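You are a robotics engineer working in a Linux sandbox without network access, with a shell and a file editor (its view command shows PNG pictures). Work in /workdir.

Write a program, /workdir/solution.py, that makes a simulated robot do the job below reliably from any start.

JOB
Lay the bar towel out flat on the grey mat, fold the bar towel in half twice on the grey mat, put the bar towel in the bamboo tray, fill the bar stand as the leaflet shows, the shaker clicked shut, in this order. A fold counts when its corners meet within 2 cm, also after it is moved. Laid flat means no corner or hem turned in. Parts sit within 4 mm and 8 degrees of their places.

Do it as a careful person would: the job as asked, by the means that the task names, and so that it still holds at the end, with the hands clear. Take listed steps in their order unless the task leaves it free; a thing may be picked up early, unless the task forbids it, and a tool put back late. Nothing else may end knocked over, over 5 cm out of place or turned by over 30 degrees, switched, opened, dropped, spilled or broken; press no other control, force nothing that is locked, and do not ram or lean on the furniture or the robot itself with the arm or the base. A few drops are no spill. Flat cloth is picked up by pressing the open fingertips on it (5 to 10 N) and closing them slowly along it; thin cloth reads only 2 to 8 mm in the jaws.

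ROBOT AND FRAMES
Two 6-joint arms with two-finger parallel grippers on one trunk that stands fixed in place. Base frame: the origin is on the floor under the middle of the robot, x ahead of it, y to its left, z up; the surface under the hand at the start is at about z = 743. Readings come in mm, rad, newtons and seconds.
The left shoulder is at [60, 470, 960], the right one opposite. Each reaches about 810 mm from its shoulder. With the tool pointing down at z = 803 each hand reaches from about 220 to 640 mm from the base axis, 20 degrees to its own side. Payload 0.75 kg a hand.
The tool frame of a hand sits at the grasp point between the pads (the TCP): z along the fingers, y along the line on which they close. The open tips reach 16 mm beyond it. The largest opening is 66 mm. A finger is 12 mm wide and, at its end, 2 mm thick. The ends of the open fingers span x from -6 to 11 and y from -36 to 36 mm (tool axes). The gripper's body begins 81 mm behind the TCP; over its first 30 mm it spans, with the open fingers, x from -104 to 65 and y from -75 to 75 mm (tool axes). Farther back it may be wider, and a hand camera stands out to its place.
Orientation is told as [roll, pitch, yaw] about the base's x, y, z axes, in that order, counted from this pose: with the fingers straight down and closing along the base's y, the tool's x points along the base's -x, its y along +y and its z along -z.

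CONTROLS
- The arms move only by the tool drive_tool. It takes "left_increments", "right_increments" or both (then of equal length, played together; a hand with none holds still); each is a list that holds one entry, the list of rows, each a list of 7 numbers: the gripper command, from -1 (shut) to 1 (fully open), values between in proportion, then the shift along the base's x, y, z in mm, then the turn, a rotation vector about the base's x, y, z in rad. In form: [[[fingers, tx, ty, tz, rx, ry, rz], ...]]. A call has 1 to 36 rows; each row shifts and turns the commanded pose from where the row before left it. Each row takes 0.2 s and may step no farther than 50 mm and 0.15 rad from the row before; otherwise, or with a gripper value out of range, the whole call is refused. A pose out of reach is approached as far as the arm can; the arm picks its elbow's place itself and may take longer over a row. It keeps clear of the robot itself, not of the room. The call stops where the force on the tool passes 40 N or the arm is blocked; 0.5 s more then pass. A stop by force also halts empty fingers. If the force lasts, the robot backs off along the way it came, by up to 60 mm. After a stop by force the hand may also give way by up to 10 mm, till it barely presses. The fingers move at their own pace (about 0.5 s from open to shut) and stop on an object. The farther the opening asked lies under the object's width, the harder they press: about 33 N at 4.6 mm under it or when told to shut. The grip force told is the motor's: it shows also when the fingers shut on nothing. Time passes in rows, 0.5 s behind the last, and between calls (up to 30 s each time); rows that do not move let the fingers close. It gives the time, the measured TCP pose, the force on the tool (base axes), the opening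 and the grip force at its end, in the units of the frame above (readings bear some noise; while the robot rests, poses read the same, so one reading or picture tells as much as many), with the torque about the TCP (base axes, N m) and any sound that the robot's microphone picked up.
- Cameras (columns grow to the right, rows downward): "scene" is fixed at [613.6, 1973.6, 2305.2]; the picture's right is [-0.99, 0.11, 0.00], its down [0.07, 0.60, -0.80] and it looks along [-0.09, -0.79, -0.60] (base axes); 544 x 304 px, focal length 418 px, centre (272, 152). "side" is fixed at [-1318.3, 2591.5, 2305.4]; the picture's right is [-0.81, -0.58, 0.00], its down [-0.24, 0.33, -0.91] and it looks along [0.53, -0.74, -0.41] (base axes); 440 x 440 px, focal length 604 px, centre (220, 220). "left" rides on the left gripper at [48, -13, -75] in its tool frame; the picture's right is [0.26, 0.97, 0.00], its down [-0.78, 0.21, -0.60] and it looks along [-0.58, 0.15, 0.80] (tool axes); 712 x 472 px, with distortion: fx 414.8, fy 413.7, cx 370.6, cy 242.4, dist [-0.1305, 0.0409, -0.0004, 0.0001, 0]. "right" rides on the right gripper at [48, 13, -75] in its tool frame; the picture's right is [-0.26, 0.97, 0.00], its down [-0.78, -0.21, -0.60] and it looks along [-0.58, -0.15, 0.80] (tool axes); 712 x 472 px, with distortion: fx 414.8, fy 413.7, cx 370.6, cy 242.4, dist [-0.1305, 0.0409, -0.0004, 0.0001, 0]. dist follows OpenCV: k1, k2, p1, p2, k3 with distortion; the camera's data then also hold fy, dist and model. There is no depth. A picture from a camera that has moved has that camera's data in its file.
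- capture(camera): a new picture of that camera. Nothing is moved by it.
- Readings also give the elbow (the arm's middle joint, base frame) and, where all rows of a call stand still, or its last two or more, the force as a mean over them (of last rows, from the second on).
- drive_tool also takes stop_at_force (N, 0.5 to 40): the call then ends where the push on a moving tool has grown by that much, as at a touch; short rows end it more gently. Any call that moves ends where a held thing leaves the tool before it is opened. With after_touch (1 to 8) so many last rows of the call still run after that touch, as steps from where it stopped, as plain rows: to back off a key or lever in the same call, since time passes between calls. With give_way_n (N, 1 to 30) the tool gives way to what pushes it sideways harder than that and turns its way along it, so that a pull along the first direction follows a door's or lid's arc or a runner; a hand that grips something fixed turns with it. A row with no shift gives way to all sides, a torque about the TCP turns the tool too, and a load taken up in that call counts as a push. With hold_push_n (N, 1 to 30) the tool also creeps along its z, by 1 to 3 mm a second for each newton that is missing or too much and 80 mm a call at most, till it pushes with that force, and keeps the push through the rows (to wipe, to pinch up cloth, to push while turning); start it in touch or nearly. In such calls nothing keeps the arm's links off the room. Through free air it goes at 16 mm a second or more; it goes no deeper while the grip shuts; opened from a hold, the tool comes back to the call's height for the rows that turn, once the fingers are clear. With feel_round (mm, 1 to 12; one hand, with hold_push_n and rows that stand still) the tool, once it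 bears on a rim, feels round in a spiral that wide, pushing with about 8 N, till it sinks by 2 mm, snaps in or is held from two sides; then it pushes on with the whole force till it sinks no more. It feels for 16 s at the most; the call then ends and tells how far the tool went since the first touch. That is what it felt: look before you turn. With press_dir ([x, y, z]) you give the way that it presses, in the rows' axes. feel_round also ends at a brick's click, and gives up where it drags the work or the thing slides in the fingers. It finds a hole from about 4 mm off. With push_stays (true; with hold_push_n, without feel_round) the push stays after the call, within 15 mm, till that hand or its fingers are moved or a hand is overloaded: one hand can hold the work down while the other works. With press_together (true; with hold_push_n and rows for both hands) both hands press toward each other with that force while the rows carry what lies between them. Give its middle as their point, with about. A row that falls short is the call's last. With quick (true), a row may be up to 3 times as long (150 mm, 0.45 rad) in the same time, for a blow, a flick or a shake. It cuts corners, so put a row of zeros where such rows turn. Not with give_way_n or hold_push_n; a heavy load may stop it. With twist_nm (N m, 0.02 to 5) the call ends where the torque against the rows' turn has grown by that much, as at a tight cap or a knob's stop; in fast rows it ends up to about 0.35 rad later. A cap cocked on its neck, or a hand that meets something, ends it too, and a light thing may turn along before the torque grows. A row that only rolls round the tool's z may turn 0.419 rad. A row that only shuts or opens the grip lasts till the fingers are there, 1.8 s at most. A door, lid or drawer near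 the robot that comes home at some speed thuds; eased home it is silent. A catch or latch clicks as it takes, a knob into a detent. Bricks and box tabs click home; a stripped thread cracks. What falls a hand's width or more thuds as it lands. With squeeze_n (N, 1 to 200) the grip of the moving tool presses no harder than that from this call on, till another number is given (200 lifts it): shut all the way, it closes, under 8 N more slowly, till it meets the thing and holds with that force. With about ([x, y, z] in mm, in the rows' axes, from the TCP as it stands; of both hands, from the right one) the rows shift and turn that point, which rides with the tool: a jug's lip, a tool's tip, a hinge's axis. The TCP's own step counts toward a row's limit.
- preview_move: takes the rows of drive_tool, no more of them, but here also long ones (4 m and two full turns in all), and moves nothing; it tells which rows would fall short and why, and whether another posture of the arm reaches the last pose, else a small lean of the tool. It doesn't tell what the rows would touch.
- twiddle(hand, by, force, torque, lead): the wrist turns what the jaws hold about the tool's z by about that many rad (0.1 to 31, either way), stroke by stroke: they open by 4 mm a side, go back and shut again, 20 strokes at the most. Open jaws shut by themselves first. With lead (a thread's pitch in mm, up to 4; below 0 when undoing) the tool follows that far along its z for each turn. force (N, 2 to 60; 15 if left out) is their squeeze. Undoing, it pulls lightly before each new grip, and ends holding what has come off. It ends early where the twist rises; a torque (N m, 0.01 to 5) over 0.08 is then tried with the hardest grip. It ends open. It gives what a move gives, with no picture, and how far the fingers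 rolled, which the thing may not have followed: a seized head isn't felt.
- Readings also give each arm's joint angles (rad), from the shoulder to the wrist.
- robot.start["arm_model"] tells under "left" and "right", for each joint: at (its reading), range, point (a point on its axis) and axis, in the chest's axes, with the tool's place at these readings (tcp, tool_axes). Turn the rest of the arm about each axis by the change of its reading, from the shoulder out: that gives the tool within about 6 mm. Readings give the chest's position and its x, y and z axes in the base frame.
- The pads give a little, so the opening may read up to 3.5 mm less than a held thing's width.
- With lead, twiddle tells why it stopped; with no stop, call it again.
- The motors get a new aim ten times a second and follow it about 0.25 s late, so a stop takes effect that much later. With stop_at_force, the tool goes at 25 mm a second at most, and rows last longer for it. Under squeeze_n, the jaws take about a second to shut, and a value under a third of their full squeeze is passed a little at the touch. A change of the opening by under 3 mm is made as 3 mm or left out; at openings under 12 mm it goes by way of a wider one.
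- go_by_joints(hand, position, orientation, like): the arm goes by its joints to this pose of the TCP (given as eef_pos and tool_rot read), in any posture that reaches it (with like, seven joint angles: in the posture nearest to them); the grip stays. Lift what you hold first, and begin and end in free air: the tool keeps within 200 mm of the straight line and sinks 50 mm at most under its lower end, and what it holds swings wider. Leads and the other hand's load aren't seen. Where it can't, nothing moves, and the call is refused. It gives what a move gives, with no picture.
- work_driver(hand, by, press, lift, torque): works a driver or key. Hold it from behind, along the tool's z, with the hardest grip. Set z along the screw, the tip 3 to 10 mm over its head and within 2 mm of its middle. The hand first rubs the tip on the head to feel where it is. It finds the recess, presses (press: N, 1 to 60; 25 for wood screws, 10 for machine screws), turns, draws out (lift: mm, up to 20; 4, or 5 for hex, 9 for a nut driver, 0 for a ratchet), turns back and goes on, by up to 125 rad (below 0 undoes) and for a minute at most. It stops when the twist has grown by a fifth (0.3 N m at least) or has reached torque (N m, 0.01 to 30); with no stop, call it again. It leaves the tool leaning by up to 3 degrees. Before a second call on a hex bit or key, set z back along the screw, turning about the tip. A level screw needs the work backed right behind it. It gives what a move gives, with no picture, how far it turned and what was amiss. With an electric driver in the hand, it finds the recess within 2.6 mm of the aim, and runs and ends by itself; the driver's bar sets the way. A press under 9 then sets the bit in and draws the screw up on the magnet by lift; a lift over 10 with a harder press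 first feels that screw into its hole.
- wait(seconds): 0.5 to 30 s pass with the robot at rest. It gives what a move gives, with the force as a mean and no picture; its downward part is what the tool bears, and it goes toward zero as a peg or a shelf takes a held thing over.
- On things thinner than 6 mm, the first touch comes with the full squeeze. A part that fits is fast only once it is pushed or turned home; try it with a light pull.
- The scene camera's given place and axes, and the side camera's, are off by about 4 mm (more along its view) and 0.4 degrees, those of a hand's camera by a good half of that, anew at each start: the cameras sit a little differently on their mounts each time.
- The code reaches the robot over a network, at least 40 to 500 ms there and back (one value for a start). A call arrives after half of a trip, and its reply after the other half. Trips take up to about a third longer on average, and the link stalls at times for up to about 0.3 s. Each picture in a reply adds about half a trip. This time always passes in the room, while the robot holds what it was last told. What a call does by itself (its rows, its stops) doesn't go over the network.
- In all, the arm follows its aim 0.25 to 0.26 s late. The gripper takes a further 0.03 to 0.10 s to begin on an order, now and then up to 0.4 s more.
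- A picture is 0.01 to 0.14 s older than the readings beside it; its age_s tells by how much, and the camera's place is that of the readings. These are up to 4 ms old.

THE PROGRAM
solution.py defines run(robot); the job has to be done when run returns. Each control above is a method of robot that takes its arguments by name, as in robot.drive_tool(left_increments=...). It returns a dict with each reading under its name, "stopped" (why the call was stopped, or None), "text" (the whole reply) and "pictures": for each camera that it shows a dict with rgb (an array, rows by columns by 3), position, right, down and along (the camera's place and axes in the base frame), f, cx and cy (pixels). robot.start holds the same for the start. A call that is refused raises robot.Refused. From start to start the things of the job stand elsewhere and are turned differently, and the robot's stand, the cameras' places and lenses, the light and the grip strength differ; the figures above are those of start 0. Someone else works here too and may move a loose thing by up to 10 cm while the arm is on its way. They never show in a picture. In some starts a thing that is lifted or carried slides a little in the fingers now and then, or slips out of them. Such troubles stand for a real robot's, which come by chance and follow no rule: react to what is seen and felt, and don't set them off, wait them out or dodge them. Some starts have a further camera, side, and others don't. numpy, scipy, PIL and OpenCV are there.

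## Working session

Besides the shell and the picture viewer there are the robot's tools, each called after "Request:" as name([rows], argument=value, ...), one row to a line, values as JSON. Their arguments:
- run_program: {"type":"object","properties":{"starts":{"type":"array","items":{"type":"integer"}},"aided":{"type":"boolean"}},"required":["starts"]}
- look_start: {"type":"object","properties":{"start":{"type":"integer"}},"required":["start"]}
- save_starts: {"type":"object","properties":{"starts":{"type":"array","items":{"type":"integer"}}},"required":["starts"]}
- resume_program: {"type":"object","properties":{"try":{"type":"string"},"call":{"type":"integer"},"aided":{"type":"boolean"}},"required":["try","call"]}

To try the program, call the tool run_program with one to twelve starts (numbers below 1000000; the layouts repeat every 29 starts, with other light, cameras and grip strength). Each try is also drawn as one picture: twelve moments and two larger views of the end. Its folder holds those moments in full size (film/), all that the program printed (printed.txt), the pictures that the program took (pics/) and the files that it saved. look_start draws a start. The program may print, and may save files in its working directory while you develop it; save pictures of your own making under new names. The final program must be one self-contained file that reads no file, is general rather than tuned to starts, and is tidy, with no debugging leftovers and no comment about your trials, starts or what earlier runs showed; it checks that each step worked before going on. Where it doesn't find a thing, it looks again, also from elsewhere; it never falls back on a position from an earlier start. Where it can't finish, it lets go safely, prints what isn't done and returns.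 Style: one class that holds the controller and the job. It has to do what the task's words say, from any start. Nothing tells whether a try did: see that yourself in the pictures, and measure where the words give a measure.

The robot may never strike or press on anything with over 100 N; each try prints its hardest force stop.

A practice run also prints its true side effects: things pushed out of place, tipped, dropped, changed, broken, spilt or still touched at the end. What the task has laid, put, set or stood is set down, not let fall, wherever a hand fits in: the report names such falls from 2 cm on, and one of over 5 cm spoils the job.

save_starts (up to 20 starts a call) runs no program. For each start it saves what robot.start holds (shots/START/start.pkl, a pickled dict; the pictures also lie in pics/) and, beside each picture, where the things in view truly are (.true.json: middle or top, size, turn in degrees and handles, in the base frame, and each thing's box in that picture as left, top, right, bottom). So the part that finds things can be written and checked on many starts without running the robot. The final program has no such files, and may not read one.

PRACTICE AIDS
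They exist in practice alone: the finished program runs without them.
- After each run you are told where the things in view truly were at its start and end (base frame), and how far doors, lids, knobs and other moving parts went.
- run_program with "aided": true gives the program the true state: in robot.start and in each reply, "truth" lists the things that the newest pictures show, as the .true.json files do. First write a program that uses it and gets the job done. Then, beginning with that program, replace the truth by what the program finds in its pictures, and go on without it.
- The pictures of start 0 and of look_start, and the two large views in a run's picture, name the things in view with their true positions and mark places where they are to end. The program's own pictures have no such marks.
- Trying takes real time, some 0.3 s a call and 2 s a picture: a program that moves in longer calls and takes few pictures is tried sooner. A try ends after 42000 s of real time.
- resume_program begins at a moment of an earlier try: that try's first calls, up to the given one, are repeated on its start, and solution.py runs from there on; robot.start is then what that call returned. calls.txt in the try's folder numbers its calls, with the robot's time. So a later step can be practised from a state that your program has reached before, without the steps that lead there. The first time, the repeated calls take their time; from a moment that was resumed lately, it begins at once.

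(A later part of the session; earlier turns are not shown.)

```bash
cd /workdir && cat src/40_towel.py
```

```text
    # ------------------------------------------------------------------ handling cloth

    def ground(self, point):
        """Height of cloth that lies at a place."""
        if (np.abs((point - self.tray[0]) @ self.tray[1])[:2] < TRAY_HALF).all():
            return TRAY_Z + 4
        return CLOTH_Z if (np.abs(point - self.mat)[:2] < MAT_HALF + 10).all() else TABLE_Z + 1

    def first_clear(self, hand, choices, rises, opening=FULL_OPENING):
        """The first of several lists of poses that is in reach, also some way up and down, and has room."""
        shape = np.r_[hand_shape(opening), TIP + np.outer(np.linspace(-0.5, 0.5, 15), [0, opening, 0])]
        best, most = None, -np.inf
        for poses in choices:
            if all(self.in_reach(hand, pose, rises) for pose in poses):
                room = min(self.room(placed(pose, shape)) for pose in poses)
                if room > 12:
                    return poses
                if room > most + 1:
                    best, most = poses, room
        if most < 0:
            raise Trouble(f"the {hand} hand cannot get at the towel")
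        return best

    def touch_pose(self, hand, point, heading):
        """Both fingertips level at a point, closing across heading or nearly so."""
        choices = sorted((2 * abs(skew) + 0.7 * abs(lean) + 1.5 * back, heading + skew + np.pi * back, lean)
                         for skew in np.linspace(-0.6, 0.6, 7) for lean in np.linspace(-0.5, 0.7, 25) for back in (0, 1))
        return self.first_clear(hand, ([(point - attitude(way, lean) @ lowest_tip(lean), attitude(way, lean))]
                                       for _, way, lean in choices), (-10, 70))[0]

    def facing(self, hand, tip, roll=0.0):
        """A pose that faces the other hand with the fingertips at a point, tipped as far as need be."""
        axis = unit([-SIDE[hand], -np.clip((tip[2] - CLOTH_Z - 20) / 40, 0, 2), 0])
        rotations = [turn(tilt * axis) @ turn([0, -roll, 0]) @ attitude(-SIDE[hand] * np.pi / 2, 0.1)
                     for tilt in sorted(np.arange(-0.4, 1.5, 0.05), key=abs)]
        return self.first_clear(hand, [[(tip - rotation @ TIP, rotation)] for rotation in rotations], (-5, 12))[0]

    def pair(self, middle, half, roll=0.0):
        return {hand: self.facing(hand, middle + [0, SIDE[hand] * half, 0], roll) for hand in HANDS}

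    def span(self):
        return norm(self.tip("left") - self.tip("right"))

    def check_hold(self, hands):
        if self.now["stopped"]:
            self.set_fingers(hands, 0, 1)
        for hand in hands:
            if self.gap(hand) < CLOTH_GAP:
                raise Trouble(f"the towel is not in the {hand} hand")

    def come_down(self, goals, opening):
        """Bring the fingertips from above to just over the cloth."""
        self.opening.update({hand: opening for hand in goals})
        self.swing({hand: raised(pose, 70) for hand, pose in goals.items()})
        for rise in (14, 4):
            self.glide({hand: [raised(pose, rise)] for hand, pose in goals.items()}, 30)

    def rise(self, hands, height):
        count = int(height / 20) + 1
        self.drive(dict.fromkeys(hands, np.tile([0, 0, height / count, 0, 0, 0], (count, 1))))

    def close_on_cloth(self, steps, openings):
        """Press the fingertips down, close them slowly along the cloth and lift it a little."""
        if self.drive(steps, dict.fromkeys(steps, openings), **pressing(PINCH_FORCE)):
            self.set_fingers(steps, 0, 3)
        self.rise(steps, 30)
        self.say('pinch', {h: self.gap(h) for h in steps})  #DBG

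    def pinch(self, goals, opening=PLEAT):
        """Gather a pleat of the uppermost layer."""
        self.come_down(goals, opening)
        ramp = np.r_[[opening] * 4, np.arange(opening - 10, 2, -10), 0, 0]
        self.close_on_cloth(dict.fromkeys(goals, np.zeros((len(ramp), 6))), ramp)

    def take_edge(self, hand, point, along, inward, thickness, opening, nudge=0.0):
        """Grip cloth by an edge: one finger holds it down at a point, while the other closes in and scrapes it up.

        A nudge inward first makes the back of a fold rear up. Tells whether the hand has all layers.
        """
        openings = slow_closing(opening)
        choices = sorted((abs(lean) + 4 * abs(skew), skew, lean)
                         for skew in np.linspace(-0.3, 0.3, 5) for lean in np.linspace(-0.5, 0.9, 29))
        path = self.first_clear(hand, (
            [edge_pose(point, turn(skew * UP) @ inward, attitude(bearing(along) + skew, lean), thickness, width)
             for width in openings] for _, skew, lean in choices), (-10, 70), opening - 10)
        self.come_down({hand: path[0]}, opening)
        rows = increments(path)
        if nudge:
            rows = np.r_[rows[:5], np.tile(np.r_[nudge / 3 * inward, 0, 0, 0], (3, 1)), rows[4:]]
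            openings = np.r_[[opening] * 4, openings]
        self.close_on_cloth({hand: rows}, openings[1:])
        if self.gap(hand) > 0.22 * thickness:
            return True
        self.let_go([hand])
        return False

    def carry(self, stations, step=30.0):
        """Lead the hands that hold the towel through a list of poses by hand."""
        stopped = self.glide({hand: [poses[hand] for poses in stations] for hand in stations[0]}, step)
        self.check_hold(stations[0])
        if stopped:
            raise Trouble("the hands were stopped while they carried the towel")

    def tauten(self, middle, half):
        """Lift the towel to a place and part the hands, but not against taut cloth. Tells half of their distance."""
        self.carry([self.pair(middle, min(self.span() / 2, half) - 12)])
        stopped = self.glide({hand: [pose] for hand, pose in self.pair(middle, half).items()}, stop_at_force=18)
        self.check_hold(HANDS)
        self.say('taut', self.span(), 2 * half, bool(stopped), self.force('left'), self.force('right'))  #DBG
        return min(half, self.span() / 2 + (0 if stopped else 4))

    def let_go(self, hands):
        """Open the fingers, but wide only once they have left the cloth."""
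        self.set_fingers(hands, 20, 2)
        rows = np.tile([0, 0, 14, 0, 0, 0], (5, 1))
        self.drive(dict.fromkeys(hands, rows), dict.fromkeys(hands, [20, 20, 24, 45, FULL_OPENING]))

    def leave_towel(self):
        """Lower the towel onto the table if a hand still has it, let go, and bring both hands to rest."""
        holding = [hand for hand in HANDS if self.opening[hand] == 0 and self.gap(hand) >= CLOTH_GAP]
        self.last_grips = [self.tip(hand) for hand in HANDS]
        for hand in sorted(HANDS, key=lambda hand: hand in holding):
            if hand in holding[-1:]:
                if self.tip(hand)[2] > CLOTH_Z + 130:
                    self.trail(hand)
                self.shift([hand], min(0, TRAY_RIM_Z + 15 - self.tip(hand)[2]) * UP)
            self.let_go([hand])
            self.swing({hand: self.resting_pose(hand)})

    # ------------------------------------------------------------------ spreading the towel

    def take_corner(self, hand, corner):
        """Take a flat corner by the edge of its long hem, which leaves no pleat."""
        self.inset[hand] = HEM_INSET
        for _ in range(3):
            corner = self.inspect_corner(hand, corner["point"])
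            self.say('take', hand, round(corner['score'], 2))  #DBG
            if corner["score"] < FLAT_CORNER - 0.1:
                break
            point = corner["point"] + HEM_INSET * corner["long"] + HEM_BITE * corner["short"]
            if self.take_edge(hand, point, corner["long"], corner["short"], 2.0, HEM_BITE + 11):
                return
        raise Trouble(f"the {hand} hand does not get hold of a corner")

    def take_side(self, hand, towel, corner, axis, inset, bite, *grip):
        """Take the lying towel by a side that runs along one of its axes, at some distance from a corner (two signs)."""
        sides = -towel["axes"].T[:2] * np.array(corner)[:, None]
        along, inward = sides[axis], sides[1 - axis]
        for _ in range(3):
            edge = self.find_edge(hand, towel["middle"] - towel["size"] / 2 @ sides, along, inward, inset)
            if self.take_edge(hand, edge + bite * inward, along, inward, *grip):
                return
        raise Trouble(f"the {hand} hand does not get hold of the towel")

    def take_any_corner(self, view):
        """Pick the towel up with the right hand where its outline looks most like a corner, but not the last one."""
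        def merit(corner):
            tried = any(norm(corner["point"] - place) < 80 for place in self.last_grips)
            return corner["score"] + norm(corner["point"] - view["middle"]) / 400 - 0.5 * tried + self.dice.uniform(0, 0.1)

        self.swing({"left": self.resting_pose("left")})
        middle = {"point": view["middle"], "inward": -compass(self.outward("right", view["middle"])), "score": 1}
        for corner in sorted(view["corners"], key=merit, reverse=True) + [middle]:
            point = corner["point"] + (32 if corner["score"] > FLAT_CORNER else 42) * corner["inward"]
            try:
                pose = self.touch_pose("right", at_height(point, self.ground(point)), bearing(corner["inward"]))
            except Trouble:
                continue
            self.say('any corner', corner.get('score'))  #DBG
            self.pinch({"right": pose}, FULL_OPENING)
            return self.check_hold(["right"])
        raise Trouble("the towel is out of reach")

    def trail(self, hand, twist=0.0):
        """Let the towel hang from one hand, then draw it over the mat so that its far end lies stretched out."""
        x, first = self.towel_place()[0] - 35, -SIDE[hand] * 125
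        last = 110 if hand == "left" else -335
        position = self.pose(hand)[0]
        rotation = attitude(SIDE[hand] * (twist - np.pi / 2))
        self.swing({hand: self.aloft(hand, [min(position[0], 540), position[1], 1130], rotation, 25)})
        for point, step in (([x, first, 1200], 45), ([x, first + 0.72 * (last - first), 880], 30), ([x, last, 845], 25)):
            places = np.linspace(self.pose(hand)[0], point, 4)[1:]
            self.glide({hand: [self.aloft(hand, place, rotation, 25) for place in places]}, step)

    def hold_diagonal(self):
        """Trail the towel by a corner, and take the corner at its far end with the left hand.

        Tells whether the flap with that corner's long hem will hang on the far side (1) or on the near one (-1).
        """
        self.take_any_corner(self.find_towel())
        for twist, least in ((0.1, 80), (1.3, 80), (0.7, 75), (2.0, 55)):
            self.trail("right", twist)
            self.check_hold(["right"])
            held = self.tip("right")
            view = self.see_towel(self.look_at("left", at_height(held + [0, 310, 0], CLOTH_Z), -1.4))
            end = max(view["corners"], key=lambda c: c["point"][1] + 25 * c["score"], default={"point": held})
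            self.say('end len', norm(end["point"] - held), 'score', end.get('score'), 'long' in end and self.open_length(view, end)); self.tw()  #DBG
            if norm(end["point"] - held) < 1.5 * norm(TOWEL_HALF):
                break
            if end["score"] > FLAT_CORNER - 0.1 and self.open_length(view, end) >= least:
                self.take_corner("left", end)
                line = at_height(held - end["point"], 0)
                stripes = np.array([self.stripe_direction(view, end["point"] + part * line, 30) for part in (0.15, 0.45, 0.6)])
                return 1 if np.sin(2 * (bearing(stripes.T) - bearing(line))).sum() > 0 else -1
            self.swing({"left": self.resting_pose("left")})
        raise Trouble("the trailing towel does not end in an open corner")

    def hold_long_hem(self, way):
        """Lay the towel down doubled along its diagonal; the right hand then changes over to the upper flap's corner."""
        place = np.array([400, min(self.mat[1] - 40, -50), CLOTH_Z])
        half = self.tauten(place + 310 * UP, 186)
        wipes = ((70, 240), (-50, 120), (-130, 110), (-140, 280), (-140, 230), (20, 70), (120, 32))
        self.carry([self.pair(place + [-way * x, 0, z], half) for x, z in wipes])
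        self.let_go(["right"])
        held = at_height(self.tip("left"), CLOTH_Z)
        view = self.see_towel(self.look_at("right", held + [way * 150, -270, 0], 1.3, 400))

        def merit(corner):
            hem = held - corner["point"]
            stripes = self.stripe_direction(view, corner["point"] + 0.55 * hem + 25 * corner["short"], 35)
            covered = abs(stripes @ corner["long"]) < 0.85
            return corner["score"] + unit(hem) @ corner["long"] / 2 - abs(norm(hem) - 2 * TOWEL_HALF[1] + 25) / 50 - 2 * covered

        self.say('flap', way, np.array([merit(c) for c in view["corners"]])); self.tw(); self.mark('W')  #DBG
        if max(map(merit, view["corners"]), default=0) <= 0:
            raise Trouble("the corner of the towel's upper flap is hidden")
        self.take_corner("right", max(view["corners"], key=merit))

    def towel_place(self):
        """Where the flat towel's middle belongs: on the mat, toward where the arms reach best and away from the bar."""
        best = [414, min([-25] + [foot[1] - 280 for foot in self.parts.values()])]
        return at_height(np.clip(best, self.mat[:2] - 18, self.mat[:2] + 14), CLOTH_Z)

    def lay_out(self):
        """Let the towel hang from a long hem and draw it onto the mat, toward the robot."""
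        left, right = (self.inset[hand] for hand in HANDS)
        place = self.towel_place() + [0, (right - left) / 2, 0]
        half = self.tauten(place + [40, 0, 320], TOWEL_HALF[1] - (left + right) / 2 - 1)
        far = min(230, 665 - place[0])
        stations = ((far, 305, 0, 0), (far - 10, 265, 0, 0), (55, 160, 1, 0.1), (-45, 77, 3, 0.2), (-108, 30, 4, 0.15), (-136, 8, 4, 0.1))
        self.carry([self.pair(place + [x, 0, z], half + stretch, roll) for x, z, stretch, roll in stations], 22)
        self.say('down', self.span(), self.tip('left') - place, self.tip('right') - place, self.force('left'), self.force('right'))  #DBG
        self.let_go(HANDS)

    def take_hem(self, towel, hems):
        """Take the laid towel by the long hem whose corners lie better, past whatever is turned in at its ends."""
        def merit(way):
            lack = max(2 * TOWEL_HALF[1] - norm(hems[way]["left"]["point"] - hems[way]["right"]["point"]), 10)
            return sum(np.clip(corner["score"], 0.2, 0.72) for corner in hems[way].values()) - lack / 100

        for way in sorted((1, -1), key=merit, reverse=True):
            try:
                for hand in HANDS:
                    self.inset[hand] = HEM_INSET + (36 if hems[way][hand]["score"] < FLAT_CORNER - 0.1 else 0)
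                    self.say('hem', way, hand, self.inset[hand])  #DBG
                    self.take_side(hand, towel, (way, SIDE[hand]), 1, self.inset[hand], HEM_BITE, 2.0, HEM_BITE + 11)
                return
            except Trouble as trouble:
                self.say('Trouble:', trouble)  #DBG
                self.leave_towel()
        raise Trouble("the hands do not get hold of a long hem")

    def spread_towel(self):
        """Lay the towel out flat on the mat, however it lies now. Tells how it lies then."""
        lays = 0
        for attempt in range(SPREAD_TRIES + 1):
            towel = self.survey_mat()
            hems = self.inspect_hems(towel) if towel and len(towel["points"]) > 2.4 * TOWEL_HALF.prod() else None
            if hems and self.lies_flat(towel, hems, min(12 + attempt, 17)):
                self.mark('flat')  #DBG
                return towel
            if attempt == SPREAD_TRIES:
                break
            lays = lays + 1 if hems and lays < 5 else 0
            try:
                if lays:
                    self.take_hem(towel, hems)
                else:
                    self.hold_long_hem(self.hold_diagonal())
                self.lay_out()
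                self.mark('laid')  #DBG
            except Trouble as trouble:
                self.say('Trouble:', trouble)  #DBG
                lays += 2
                self.leave_towel()
        raise Trouble("the towel does not lie flat")

    # ------------------------------------------------------------------ folding

    def fold_lengthwise(self, towel):
        """Lift the flat towel by both ends of its middle line, so that its halves fall together, and lay it down.

        The right hand keeps its hold.
        """
        along, left, right = towel["axes"][:, 1], TOWEL_HALF[1] - 18, 27 - TOWEL_HALF[1]
        self.pinch({"left": self.touch_pose("left", towel["middle"] + left * along, bearing(-along)),
                    "right": slanted(towel["middle"] + right * along + 3 * UP, 0.65, np.pi / 2)})
        place = at_height([max(self.mat[0] - 38, 405), self.towel_place()[1]], CLOTH_Z)
        self.carry([{"left": self.facing("left", place + [x, left, z]), "right": slanted(place + [x, right, z + 3], 0.65, np.pi / 2)}
                    for x, z in ((10, 170), (105, 150), (40, 105), (-20, 55), (-70, 20), (-100, 6))], 20)
        self.let_go(["left"])
        self.mark('f1'); self.look('right'); self.tw()  #DBG

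    def slant(self, hand, tip, roll, spin=0.0, lean=0.0, yaw=0.0):
        """A slanted pose, with the fingers swung farther away from the shoulder if it takes that."""
        return self.first_clear(hand, ([slanted(tip, roll - SIDE[hand] * more, spin, lean + ahead, yaw)]
                                       for more in np.arange(0.0, 1.5, 0.05) for ahead in (0.0, 0.1, 0.2)), (-8, 10))[0]

    def slide_to_middle(self):
        """Raise the strip's right end; while the left hand holds its back, the right one slides down to its middle."""
        low, yaw = at_height(self.tip("right"), MAT_Z), 0.3
        along = compass(yaw + np.pi / 2)
        self.carry([{"right": slanted(low + rise, 0.65, np.pi / 2, 0, part * yaw)}
                    for rise, part in (([15, 3, 46], 0.3), ([84, 20, 96], 1))], 15)
        high = self.tip("right")
        beside, away = (self.slant("left", high + y * along + z * UP, -1.0, np.pi / 2, 0, yaw) for y, z in ((29, 2), (70, 55)))
        self.opening["left"] = 48
        self.swing({"left": away})
        self.glide({"left": [beside]}, 12)
        self.settle({"left": beside}, 2.5, 1)
        self.set_fingers(["left"], 0, 5)
        self.check_hold(["left"])
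        self.look('right'); self.say('beside', self.gap('left'), self.tip('left') - high); self.tw()  #DBG
        self.set_fingers(["right"], 36, 2)
        self.glide({"right": [slanted(high - 6 * along + [3, 0, -60], 0.9, np.pi / 2, 0, yaw)]}, 10)
        self.look('right'); self.say('slid', self.tip('right') - high); self.tw()  #DBG
        self.set_fingers(["right"], 0, 5)
        self.set_fingers(["left"], 30, 2)
        self.glide({"left": [away]}, 20)
        self.carry([{"right": slanted(low + place, 0.8, spin)} for place, spin in (([72, 2, 24], 0.9), ([66, -3, 8], 0.7))], 15)

    def square_grip(self):
        """Let the strip's end rest on the lower finger, turn the right hand square to it and grip again."""
        tip = at_height(self.tip("right"), MAT_Z + 7)
        parts, openings = np.r_[0, 0, 0, np.linspace(0, 1, 7), [1] * 7], np.r_[8, 16, 24, [30] * 7, 24, 18, 12, 6, 0, 0, 0]
        track = [self.joints("right")]
        for part, opening in zip(parts, openings):
            track.append(self.reach("right", slanted(tip, 0.8, 0.7 * (1 - part), STRIP_LEAN * part, 0, opening), track[-1]))
            if track[-1] is None:
                raise Trouble("the right hand cannot turn at the towel's end")
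        self.follow({"right": track[1:]}, openings={"right": openings})
        self.check_hold(["right"])

    def lead_edge(self, stations, lean=0.0, yaw=0.0, step=20.0):
        self.carry([{"right": self.slant("right", tip, roll, 0, lean, yaw)} for tip, roll in stations], step)

    def fold_across(self):
        """Draw the strip by its right end well into that hand's reach, and turn the end over onto the other."""
        tip = self.tip("right")
        corner, axes = self.survey_strip(tip + [0, 60, 0], 280)
        across, along, _ = (corner - tip) @ axes
        bite = 2 * TOWEL_HALF[1] - along
        self.say('held', across, bite, self.gap('right')); self.look('right'); self.tw()  #DBG
        start = at_height([tip[0] + 15, self.mat[1] - MAT_HALF[1] + 33 - TOWEL_HALF[1] + bite], CLOTH_Z + 45)
        self.lead_edge([(at_height(tip - [0, 15, 0], start[2]), 0.7), (start, 0.7)], STRIP_LEAN)
        corner, axes = self.survey_strip(start + [0, along - 150, 0], 150)
        end = corner - axes @ [across - 3.5, 25 + 0.4 * bite, 0]
        self.say('left end', end - self.mat, bearing(axes[:, 0])); self.tw()  #DBG
        arc = ((0.12, 90), (0.35, 120), (0.6, 110), (0.85, 65), (0.97, 30), (1, 16))
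        self.lead_edge([(at_height(start + part * (end - start), CLOTH_Z + z), 0.55 - 1.1 * part) for part, z in arc],
                       STRIP_LEAN, bearing(axes[:, 0]))
        self.say('flipped', self.tip('right') - end, self.gap('right')); self.look('right'); self.tw()  #DBG
        self.set_fingers(["right"], 18, 2)
        self.glide({"right": [self.slant("right", end + [0, y, z], -0.5, 0, STRIP_LEAN)
                              for y, z in ((15, 24), (35, 45), (35, 90))]}, 12)
        self.mark('f2')  #DBG
        return self.check_folds(self.survey_mat())

    def draw_into_tray(self, towel):
        """Take the folded towel by its back and draw it over the rim, with its open end trailing."""
        self.swing({"left": self.resting_pose("left")})
        self.find_tray()
        self.take_side("right", towel, (-1, -1), 0, STRIP_MIDDLE, BACK_BITE, BACK_THICK, BACK_BITE + 19, BACK_NUDGE)
        self.tw()  #DBG
        tips = placed(self.tray, np.array([[0, 90, 70], [0, -35, 45], [0, -70, 12]]))
        self.lead_edge([(tip, BACK_ROLL) for tip in (at_height(self.tip("right") - [0, 5, 0], tips[0, 2]), *tips)],
                       0, bearing(self.tray[1][:, 0]), 15)
        self.drive({"right": np.tile([0, -3, 1, 0, 0, 0], (4, 1))}, {"right": [12, 20, 28, 36]})
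        self.rise(["right"], 60)
        self.mark('tray')  #DBG
        self.find_tray()
        towel = self.check_folds(self.survey_tray())
        if (np.abs((towel["points"] - self.tray[0]) @ self.tray[1])[:, :2] > TRAY_HALF + 4).any():
            raise Trouble("the towel lies on the tray's rim")

    def put_towel_away(self):
        """Spread the towel, fold it twice and put it in the tray; if a step fails, begin anew."""
        for _ in range(TOWEL_TRIES):
            try:
                self.fold_lengthwise(self.spread_towel())
                self.slide_to_middle()
                self.square_grip()
                return self.draw_into_tray(self.fold_across())
            except Trouble as trouble:
                self.say('Trouble (towel):', trouble)  #DBG
                reason = trouble
                self.leave_towel()
        raise reason
```

```bash
cd /workdir && cat src/20_calib.py src/90_main.py dev/rig.py dev/full.py dev/bench.py
```

```text
    # ------------------------------------------------------------------ cameras and calibration

    def look(self, hand):
        """A picture from a hand's camera, with the camera's corrected place."""
        view = dict(self.robot.capture(camera=hand)["pictures"][hand])
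        view.update(hand=hand, joints=self.joints(hand), gap=self.gap(hand))
        view["torque"] = self.weight_torque(hand, view["joints"])
        return self.place_view(view)

    def place_view(self, view, error=None):
        position, rotation = view["tool"] = self.true_pose(view["hand"], view["joints"], error, view["torque"])
        eye, axes = self.mount[view["hand"]]
        view.update(eye=position + rotation @ eye, axes=rotation @ axes)
        return view

    def viewing_pose(self, hand, target, rotation, distance, row=-0.15):
        """The pose in which a camera has the target before it; row shifts the target down the picture."""
        eye, axes = self.mount[hand]
        return target - rotation @ (eye + axes @ unit([0.0, row, 1.0]) * distance), rotation

    @staticmethod
    def crests(strength, normals, where):
        """Sub-pixel places and normals of the pixels at which strength peaks across its normal."""
        rows, columns = np.nonzero(where)
        pixels, normal, middle = np.c_[columns, rows].astype(float), normals[where], strength[where]
        before, after = sample(strength, pixels - normal), sample(strength, pixels + normal)
        peak = (middle > before) & (middle >= after)
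        pixels += normal * (0.5 * (before - after) / (before + after - 2 * middle - 1e-6))[:, None]
        return pixels[peak], normal[peak]

    def mat_marks(self, view):
        """Pixels and normals of the mat's border (normal toward the wood) and of its white cross."""
        image = cv2.GaussianBlur(view["rgb"].astype(np.float32), (0, 0), 1.2)
        light = image.mean(2)
        orange = image[..., 0] - image[..., 2]
        warmth = orange / (3 * light + 15)
        grey = ((warmth < 0.075) & (light > 90) & (image[..., 1] > 0.93 * light)).astype(np.float32)

        slope = np.dstack([cv2.Sobel(orange, -1, 1, 0), cv2.Sobel(orange, -1, 0, 1)]) / 8
        border, out = self.crests(norm(slope), unit(slope), norm(slope) > 5)
        keep = ((sample(grey, border - 4 * out) > 0.9) & (sample(grey, border - 9 * out) > 0.9)
                & (sample(warmth, border + 4 * out) > 0.1) & (sample(light, border + 4 * out) > 65))
        border, out = border[keep], out[keep]

        xx, yy, xy = (cv2.Sobel(light, -1, *order) / 4 for order in ((2, 0), (0, 2), (1, 1)))
        ridge = np.hypot((xx - yy) / 2, xy) - (xx + yy) / 2
        cross, over = self.crests(ridge, compass(0.5 * np.arctan2(-2 * xy, yy - xx))[..., :2], (ridge > 1) & (grey > 0))
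        keep = np.ones(len(cross), bool)
        for step in (7, 11):
            beside = np.array([cross - step * over, cross + step * over])
            shade = sample(light, beside)
            keep &= (sample(light, cross) > shade.max(0) + 5) & (np.ptp(shade, axis=0) < 10)
            keep &= sample(grey, beside).min(0) > 0.9
        pixels, normals = np.r_[border, cross[keep]], np.r_[out, over[keep]]
        inside = np.flatnonzero(in_picture(view, pixels, 7))[::5]
        return pixels[inside], normals[inside], inside < len(border)

    def mat_lines(self, view):
        """For each mark: its ray, the mat axis across its line, the line's offset, and its place on the table."""
        if "marks" not in view:
            view["marks"] = self.mat_marks(view)
        pixels, normals, is_border = view["marks"]
        places = on_level(view, pixels, MAT_Z)
        along = unit(on_level(view, pixels + normals[:, ::-1] * [-1, 1], MAT_Z) - places)
        across = np.cross(UP, along) @ turn(self.mat_yaw * UP)
        axis = np.abs(across).argmax(1)
        facing = across[np.arange(len(axis)), axis]
        keep = (np.abs(facing) > 0.95) & (rays(view, pixels)[:, 2] < -0.2)
        offset = is_border * np.sign(facing) * MAT_HALF[axis]
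        return lens_rays(view, pixels)[keep], axis[keep], offset[keep], places[keep]

    def find_mat(self, views):
        """A rough middle of the mat: the place that most marks agree on."""
        _, axis, offset, places = map(np.concatenate, zip(*map(self.mat_lines, views)))
        middle = []
        for i, span in enumerate(((300, 560), (-200, 200))):
            votes = (places[:, i] - offset)[axis == i]
            choices = np.arange(*span, 5.0)
            support = np.exp(-((votes - choices[:, None]) / 25) ** 2).sum(1)
            if support.max() < 30:
                return None
            middle.append(choices[support.argmax()])
        return at_height(middle, MAT_Z)

    def fit_mount(self, hand, views):
        """Find how a camera sits on its hand from the outline of the open fingers."""
        bright = np.percentile([view["rgb"].max(2) for view in views], 70, axis=0).astype(np.float32)
        self.finger_shadow[hand] = grow(bright < 0.6 * np.percentile(bright, 80), 3)
        bright = cv2.GaussianBlur(bright, (0, 0), 1)
        half = views[0]["gap"] / 2
        edges = np.concatenate([(FINGER_EDGES + [0, half, 0]) * [1, side, 1] for side in (-1, 1)])
        cores = np.repeat([[3, -half, 8], [3, half, 8]], len(FINGER_EDGES), axis=0)
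        points = np.linspace(edges[:, 0], edges[:, 1], 12, axis=1)
        eye, axes = self.mount[hand]

        def camera(change):
            return dict(views[0], eye=eye + 3.0 * change[:3], axes=turn(0.004 * change[3:]) @ axes)

        change = np.zeros(6)
        for width, scale in ((40, 10.0), (20, 3.0), (5, 1.0)):
            pixels = project(camera(change), points)
            out = unit(pixels[:, -1] - pixels[:, 0])[:, ::-1] * [-1, 1]
            out *= np.sign(((pixels[:, 0] - project(camera(change), cores)) * out).sum(1))[:, None]
            steps = np.arange(-width, width, 0.25)
            profile = sample(bright, pixels[:, :, None] + steps[:, None] * out[:, None, None])
            found = pixels + steps[(profile[..., 6:] - profile[..., :-6]).argmax(2) + 3][..., None] * out[:, None]
            change = least_squares(lambda c: np.r_[soften(
                ((project(camera(c), points) - found) * out[:, None]).sum(2).ravel(), scale), c], change).x
        self.mount[hand] = camera(change)["eye"], camera(change)["axes"]

    def fit_arms(self, views):
        """Find the arms' errors and the mat's place from pictures of the mat. Tells the share of marks that fit."""
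        size = len(ARM_ERROR)

        def adopt(values):
            self.error = {hand: values[i * size:(i + 1) * size] * ARM_ERROR for i, hand in enumerate(HANDS)}
            self.mat, self.mat_yaw = at_height(values[-3:-1] * 100, MAT_Z), values[-1] * 0.05
            for view in views:
                self.place_view(view)

        def misses(values):
            adopt(values)
            frame, result = turn(self.mat_yaw * UP), []
            for view, (ray, axis, offset) in zip(views, marks):
                eye, ray = (view["eye"] - self.mat) @ frame, ray @ view["axes"].T @ frame
                aside = offset - eye[axis]
                result.append(view["f"] * (ray[np.arange(len(axis)), axis] * eye[2] + ray[:, 2] * aside)
                              / np.hypot(aside, eye[2]))
            return np.concatenate(result)

        values = np.r_[self.error["left"] / ARM_ERROR, self.error["right"] / ARM_ERROR, self.mat[:2] / 100,
                       self.mat_yaw / 0.05]
        for gate, scale in ((70, 15.0), (20, 3.0), (6, 1.5)):
            marks = []
            for view in views:
                ray, axis, offset, places = self.mat_lines(view)
                local = ((places - self.mat) @ turn(self.mat_yaw * UP))[:, :2]
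                near = (np.abs(local[np.arange(len(axis)), axis] - offset) < gate) & (np.abs(local) < MAT_HALF + gate).all(1)
                marks.append((ray[near], axis[near], offset[near]))
            values = least_squares(lambda v: np.r_[0.15 * soften(misses(v), scale), v[:-3], v[-1]], values,
                                   max_nfev=12).x
        fits = np.abs(misses(values)) < 2
        return fits.sum() / max(len(fits), 50 * len(views))

    def resting_pose(self, hand):
        return np.array([330.0, SIDE[hand] * 330.0, 1010.0]), attitude(-SIDE[hand] * 0.7, 0.1)

    def calibrate(self):
        """Look at the mat from many sides to learn where the hands truly are."""
        for y, lean in ((170, -0.1), (260, 0.2), (130, -0.3)):
            self.swing({hand: (np.array([340.0, SIDE[hand] * y, 1010.0]), attitude(-SIDE[hand] * 0.9, lean))
                        for hand in HANDS})
            self.mat = self.find_mat([self.look(hand) for hand in HANDS])
            if self.mat is not None:
                break
        else:
            raise Trouble("the grey mat is not to be seen")
        # Hand places from the mat's middle (ahead, outward, up), the view's heading beside it, and the lean.
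        stations = ((-140, 250, 200, 0.0, 0.0), (-130, 430, 220, 0.0, 0.1), (0, 400, 200, 0.1, 0.0),
                    (110, 400, 220, 0.0, 0.0), (100, 270, 200, -0.2, 0.0), (0, 270, 290, 0.2, -0.2),
                    (20, 130, 200, -0.6, 0.0), (-40, 150, 190, 0.0, 0.5), (-120, 100, 260, 0.4, -0.1),
                    (-150, 20, 170, 0.3, 0.1), (-60, 50, 90, 0.0, 0.3), (-110, 150, 260, -0.2, 0.4))
        views = []
        for rise in (0, 30):
            for hand in HANDS:
                self.swing({OTHER[hand]: self.resting_pose(OTHER[hand])})
                for x, y, z, aside, lean in stations:
                    position = self.mat + [x, SIDE[hand] * y, z + rise]
                    heading = bearing(self.mat - position) + SIDE[hand] * aside
                    poses = [(position, attitude(heading, lean + more)) for more in (0, 0.2, 0.4)]
                    poses = [pose for pose in poses if self.reach(hand, pose) is not None]
                    if poses:
                        self.swing({hand: poses[0]})
                        views.append(self.look(hand))
                self.fit_mount(hand, [view for view in views if view["hand"] == hand])
            if self.fit_arms(views) > 0.7:
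                return
        raise Trouble("the arms could not be calibrated on the mat")

    # ------------------------------------------------------------------ the job

    def clear_hands(self):
        self.set_fingers(HANDS, FULL_OPENING, 3)
        self.clear_hand()
        self.swing({hand: self.resting_pose(hand) for hand in HANDS})

    def work(self):
        undone = {"the towel is not folded and in the tray": self.put_towel_away,
                  "the bar stand is not filled": self.fill_stand}
        try:
            self.calibrate()
            self.survey_bar()
            self.find_tray()
            for message, step in list(undone.items()):
                step()
                del undone[message]
        except (Trouble, self.robot.Refused) as trouble:
            print(f"Not done: {', and '.join(undone)}, because {trouble}.")
        self.clear_hands()


def run(robot):
    Bartender(robot).work()
import os
os.environ['OMP_NUM_THREADS']='1'; os.environ['OPENBLAS_NUM_THREADS']='1'
import sys,pickle,time,traceback,re,glob
from job import *
cv2.setNumThreads(1)
np.set_printoptions(precision=1,suppress=True,linewidth=220)
def mine(b,p): return (np.array(p,float)-b.truth['grey mat']['top'])@turn(-b.mat_yaw*UP)+b.mat
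class Tap:
    def __init__(s,robot,rig): s._r=robot; s._g=rig; s.start=robot.start; s.Refused=robot.Refused
    def __getattr__(s,n):
        def f(**k):
            t=time.time(); o=getattr(s._r,n)(**k); g=s._g; g.n+=1
            if n!='capture': pickle.dump((g.n,n,k,{a:b for a,b in o.items() if a not in('truth','pictures','text')}),open('calls.pkl','ab'))
            if o.get('truth'): g.truth.update({x['name']:x for x in o['truth']})
            if n!='capture' and 'time' in o:
                hs=[h for h in HANDS if h+'_increments' in k]
                snd=[l for l in o['text'].split('\n') if re.search('sound|heard|click|thud|short|felt|feel',l)]
                print(g.n,n,{a:b for a,b in k.items() if 'incr' not in a},'t',o['time'],'real',round(time.time()-t),*[(h[0],len(k[h+'_increments'][0]),o[h+'_eef_pos'],o[h+'_contact_force'],o[h+'_finger_gap']) for h in hs],o['stopped'] or '',snd or '',file=g.calls,flush=True)
            return o
        return f
class Rig(Bartender):
    def __init__(s,robot,state=None):
        s.n=0; s.truth={x['name']:x for x in robot.start.get('truth',[])}
        s.out=open('out.txt','w'); s.calls=open('moves.txt','w'); os.makedirs('v',exist_ok=True)
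        s.start_no=int(re.search(r'start(\d+)',os.getcwd()).group(1))
        if state:
            s.__dict__.update(pickle.load(open(state,'rb'))); s.robot=Tap(robot,s); s.now=robot.start if 'left_eef_pos' in robot.start else s.now
        else: super().__init__(Tap(robot,s))
        pickle.dump((s.n,'start',{},{a:b for a,b in s.now.items() if a not in('truth','pictures','text')}),open('calls.pkl','wb'))
    def say(s,*a): print(f'[{s.n}]',*[np.round(x,2) if isinstance(x,float) else x for x in a],file=s.out,flush=True)
    def state(s): return {k:v for k,v in s.__dict__.items() if k not in('robot','out','calls')}
    def mark(s,name):
        pickle.dump(s.state(),open(f'state_{s.n}_{name}.pkl','wb')); s.say('MARK',name,'t',s.now.get('time'))
    def look(s,hand):
        v=super().look(hand); w={k:x for k,x in v.items() if k!='rgb'}; w['png']=cv2.imencode('.jpg',v['rgb'][...,::-1],[1,97,cv2.IMWRITE_JPEG_SAMPLING_FACTOR,cv2.IMWRITE_JPEG_SAMPLING_FACTOR_444])[1]; w['truth']=dict(s.truth)
        pickle.dump(w,open(f'v/{s.n:04d}_{hand}.pkl','wb')); v['n']=s.n; return v
    def corners(s): return mine(s,s.truth['bar towel']['own_corners'])
    def tw(s):
        t=s.truth.get('bar towel')
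        if t: s.say('   TRUE',np.round(s.corners()-s.mat).astype(int).tolist(),t['lies_open'],t['top_z'],{k:v for k,v in t.items() if k not in('name','centre','corners','own_corners','lies_open','top_z','box')} or '')
def loadv(f):
    v=pickle.load(open(f,'rb')); v['rgb']=cv2.imdecode(v['png'],1)[...,::-1].copy(); v['file']=f; v['n']=int(os.path.basename(f)[:4]); return v
class Off(Bartender):
    def __init__(s,f):
        if os.path.isdir(f): f=sorted(glob.glob(f+'/state_*.pkl'),key=os.path.getmtime)[-1]
        s.__dict__.update(pickle.load(open(f,'rb')))
    def say(s,*a): print(*a)
    def tw(s): pass
    def mark(s,n): pass
def _tr(s,name): return [t for n,t in s.truth.items() if n.endswith(name)][0]
def _foot(s,name):
    t=_tr(s,name); return mine(s,t['centre'])-PROFILES[name][-1,0]/2*UP
def _off(s,name,foot):
    try: return foot-_foot(s,name)
    except Exception: return ''
for c in (Rig,Off): c.tr=_tr; c.foot=_foot; c.off=_off
def calls(d):
    f=open(d+'/calls.pkl','rb'); o=[]
    while True:
        try: o.append(pickle.load(f))
        except EOFError: return o
Off.corners=Rig.corners
import sys; sys.path.insert(0,'/workdir/dev')
from ex import *
import job
job.TOWEL_TRIES=2; job.SPREAD_TRIES=8
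def main(b):
    b.calibrate(); b.say(b.survey_bar()); b.find_tray(); b.mark('cal')
    try: b.put_towel_away(); b.say('DONE')
    except Trouble as e: b.say('TOWEL FAILED',e)
    b.mark('bar'); b.fill_stand(); b.say('BAR DONE'); b.clear_hands()
run=go(main)
import sys; sys.path.insert(0,'/workdir/dev')
from ex import *
import job
job.TOWEL_TRIES=1; job.SPREAD_TRIES=5
def main(b):
    b.calibrate(); b.say(b.survey_bar()); b.find_tray(); b.mark('cal')
    b.put_towel_away(); b.say('DONE')
run=go(main)
```

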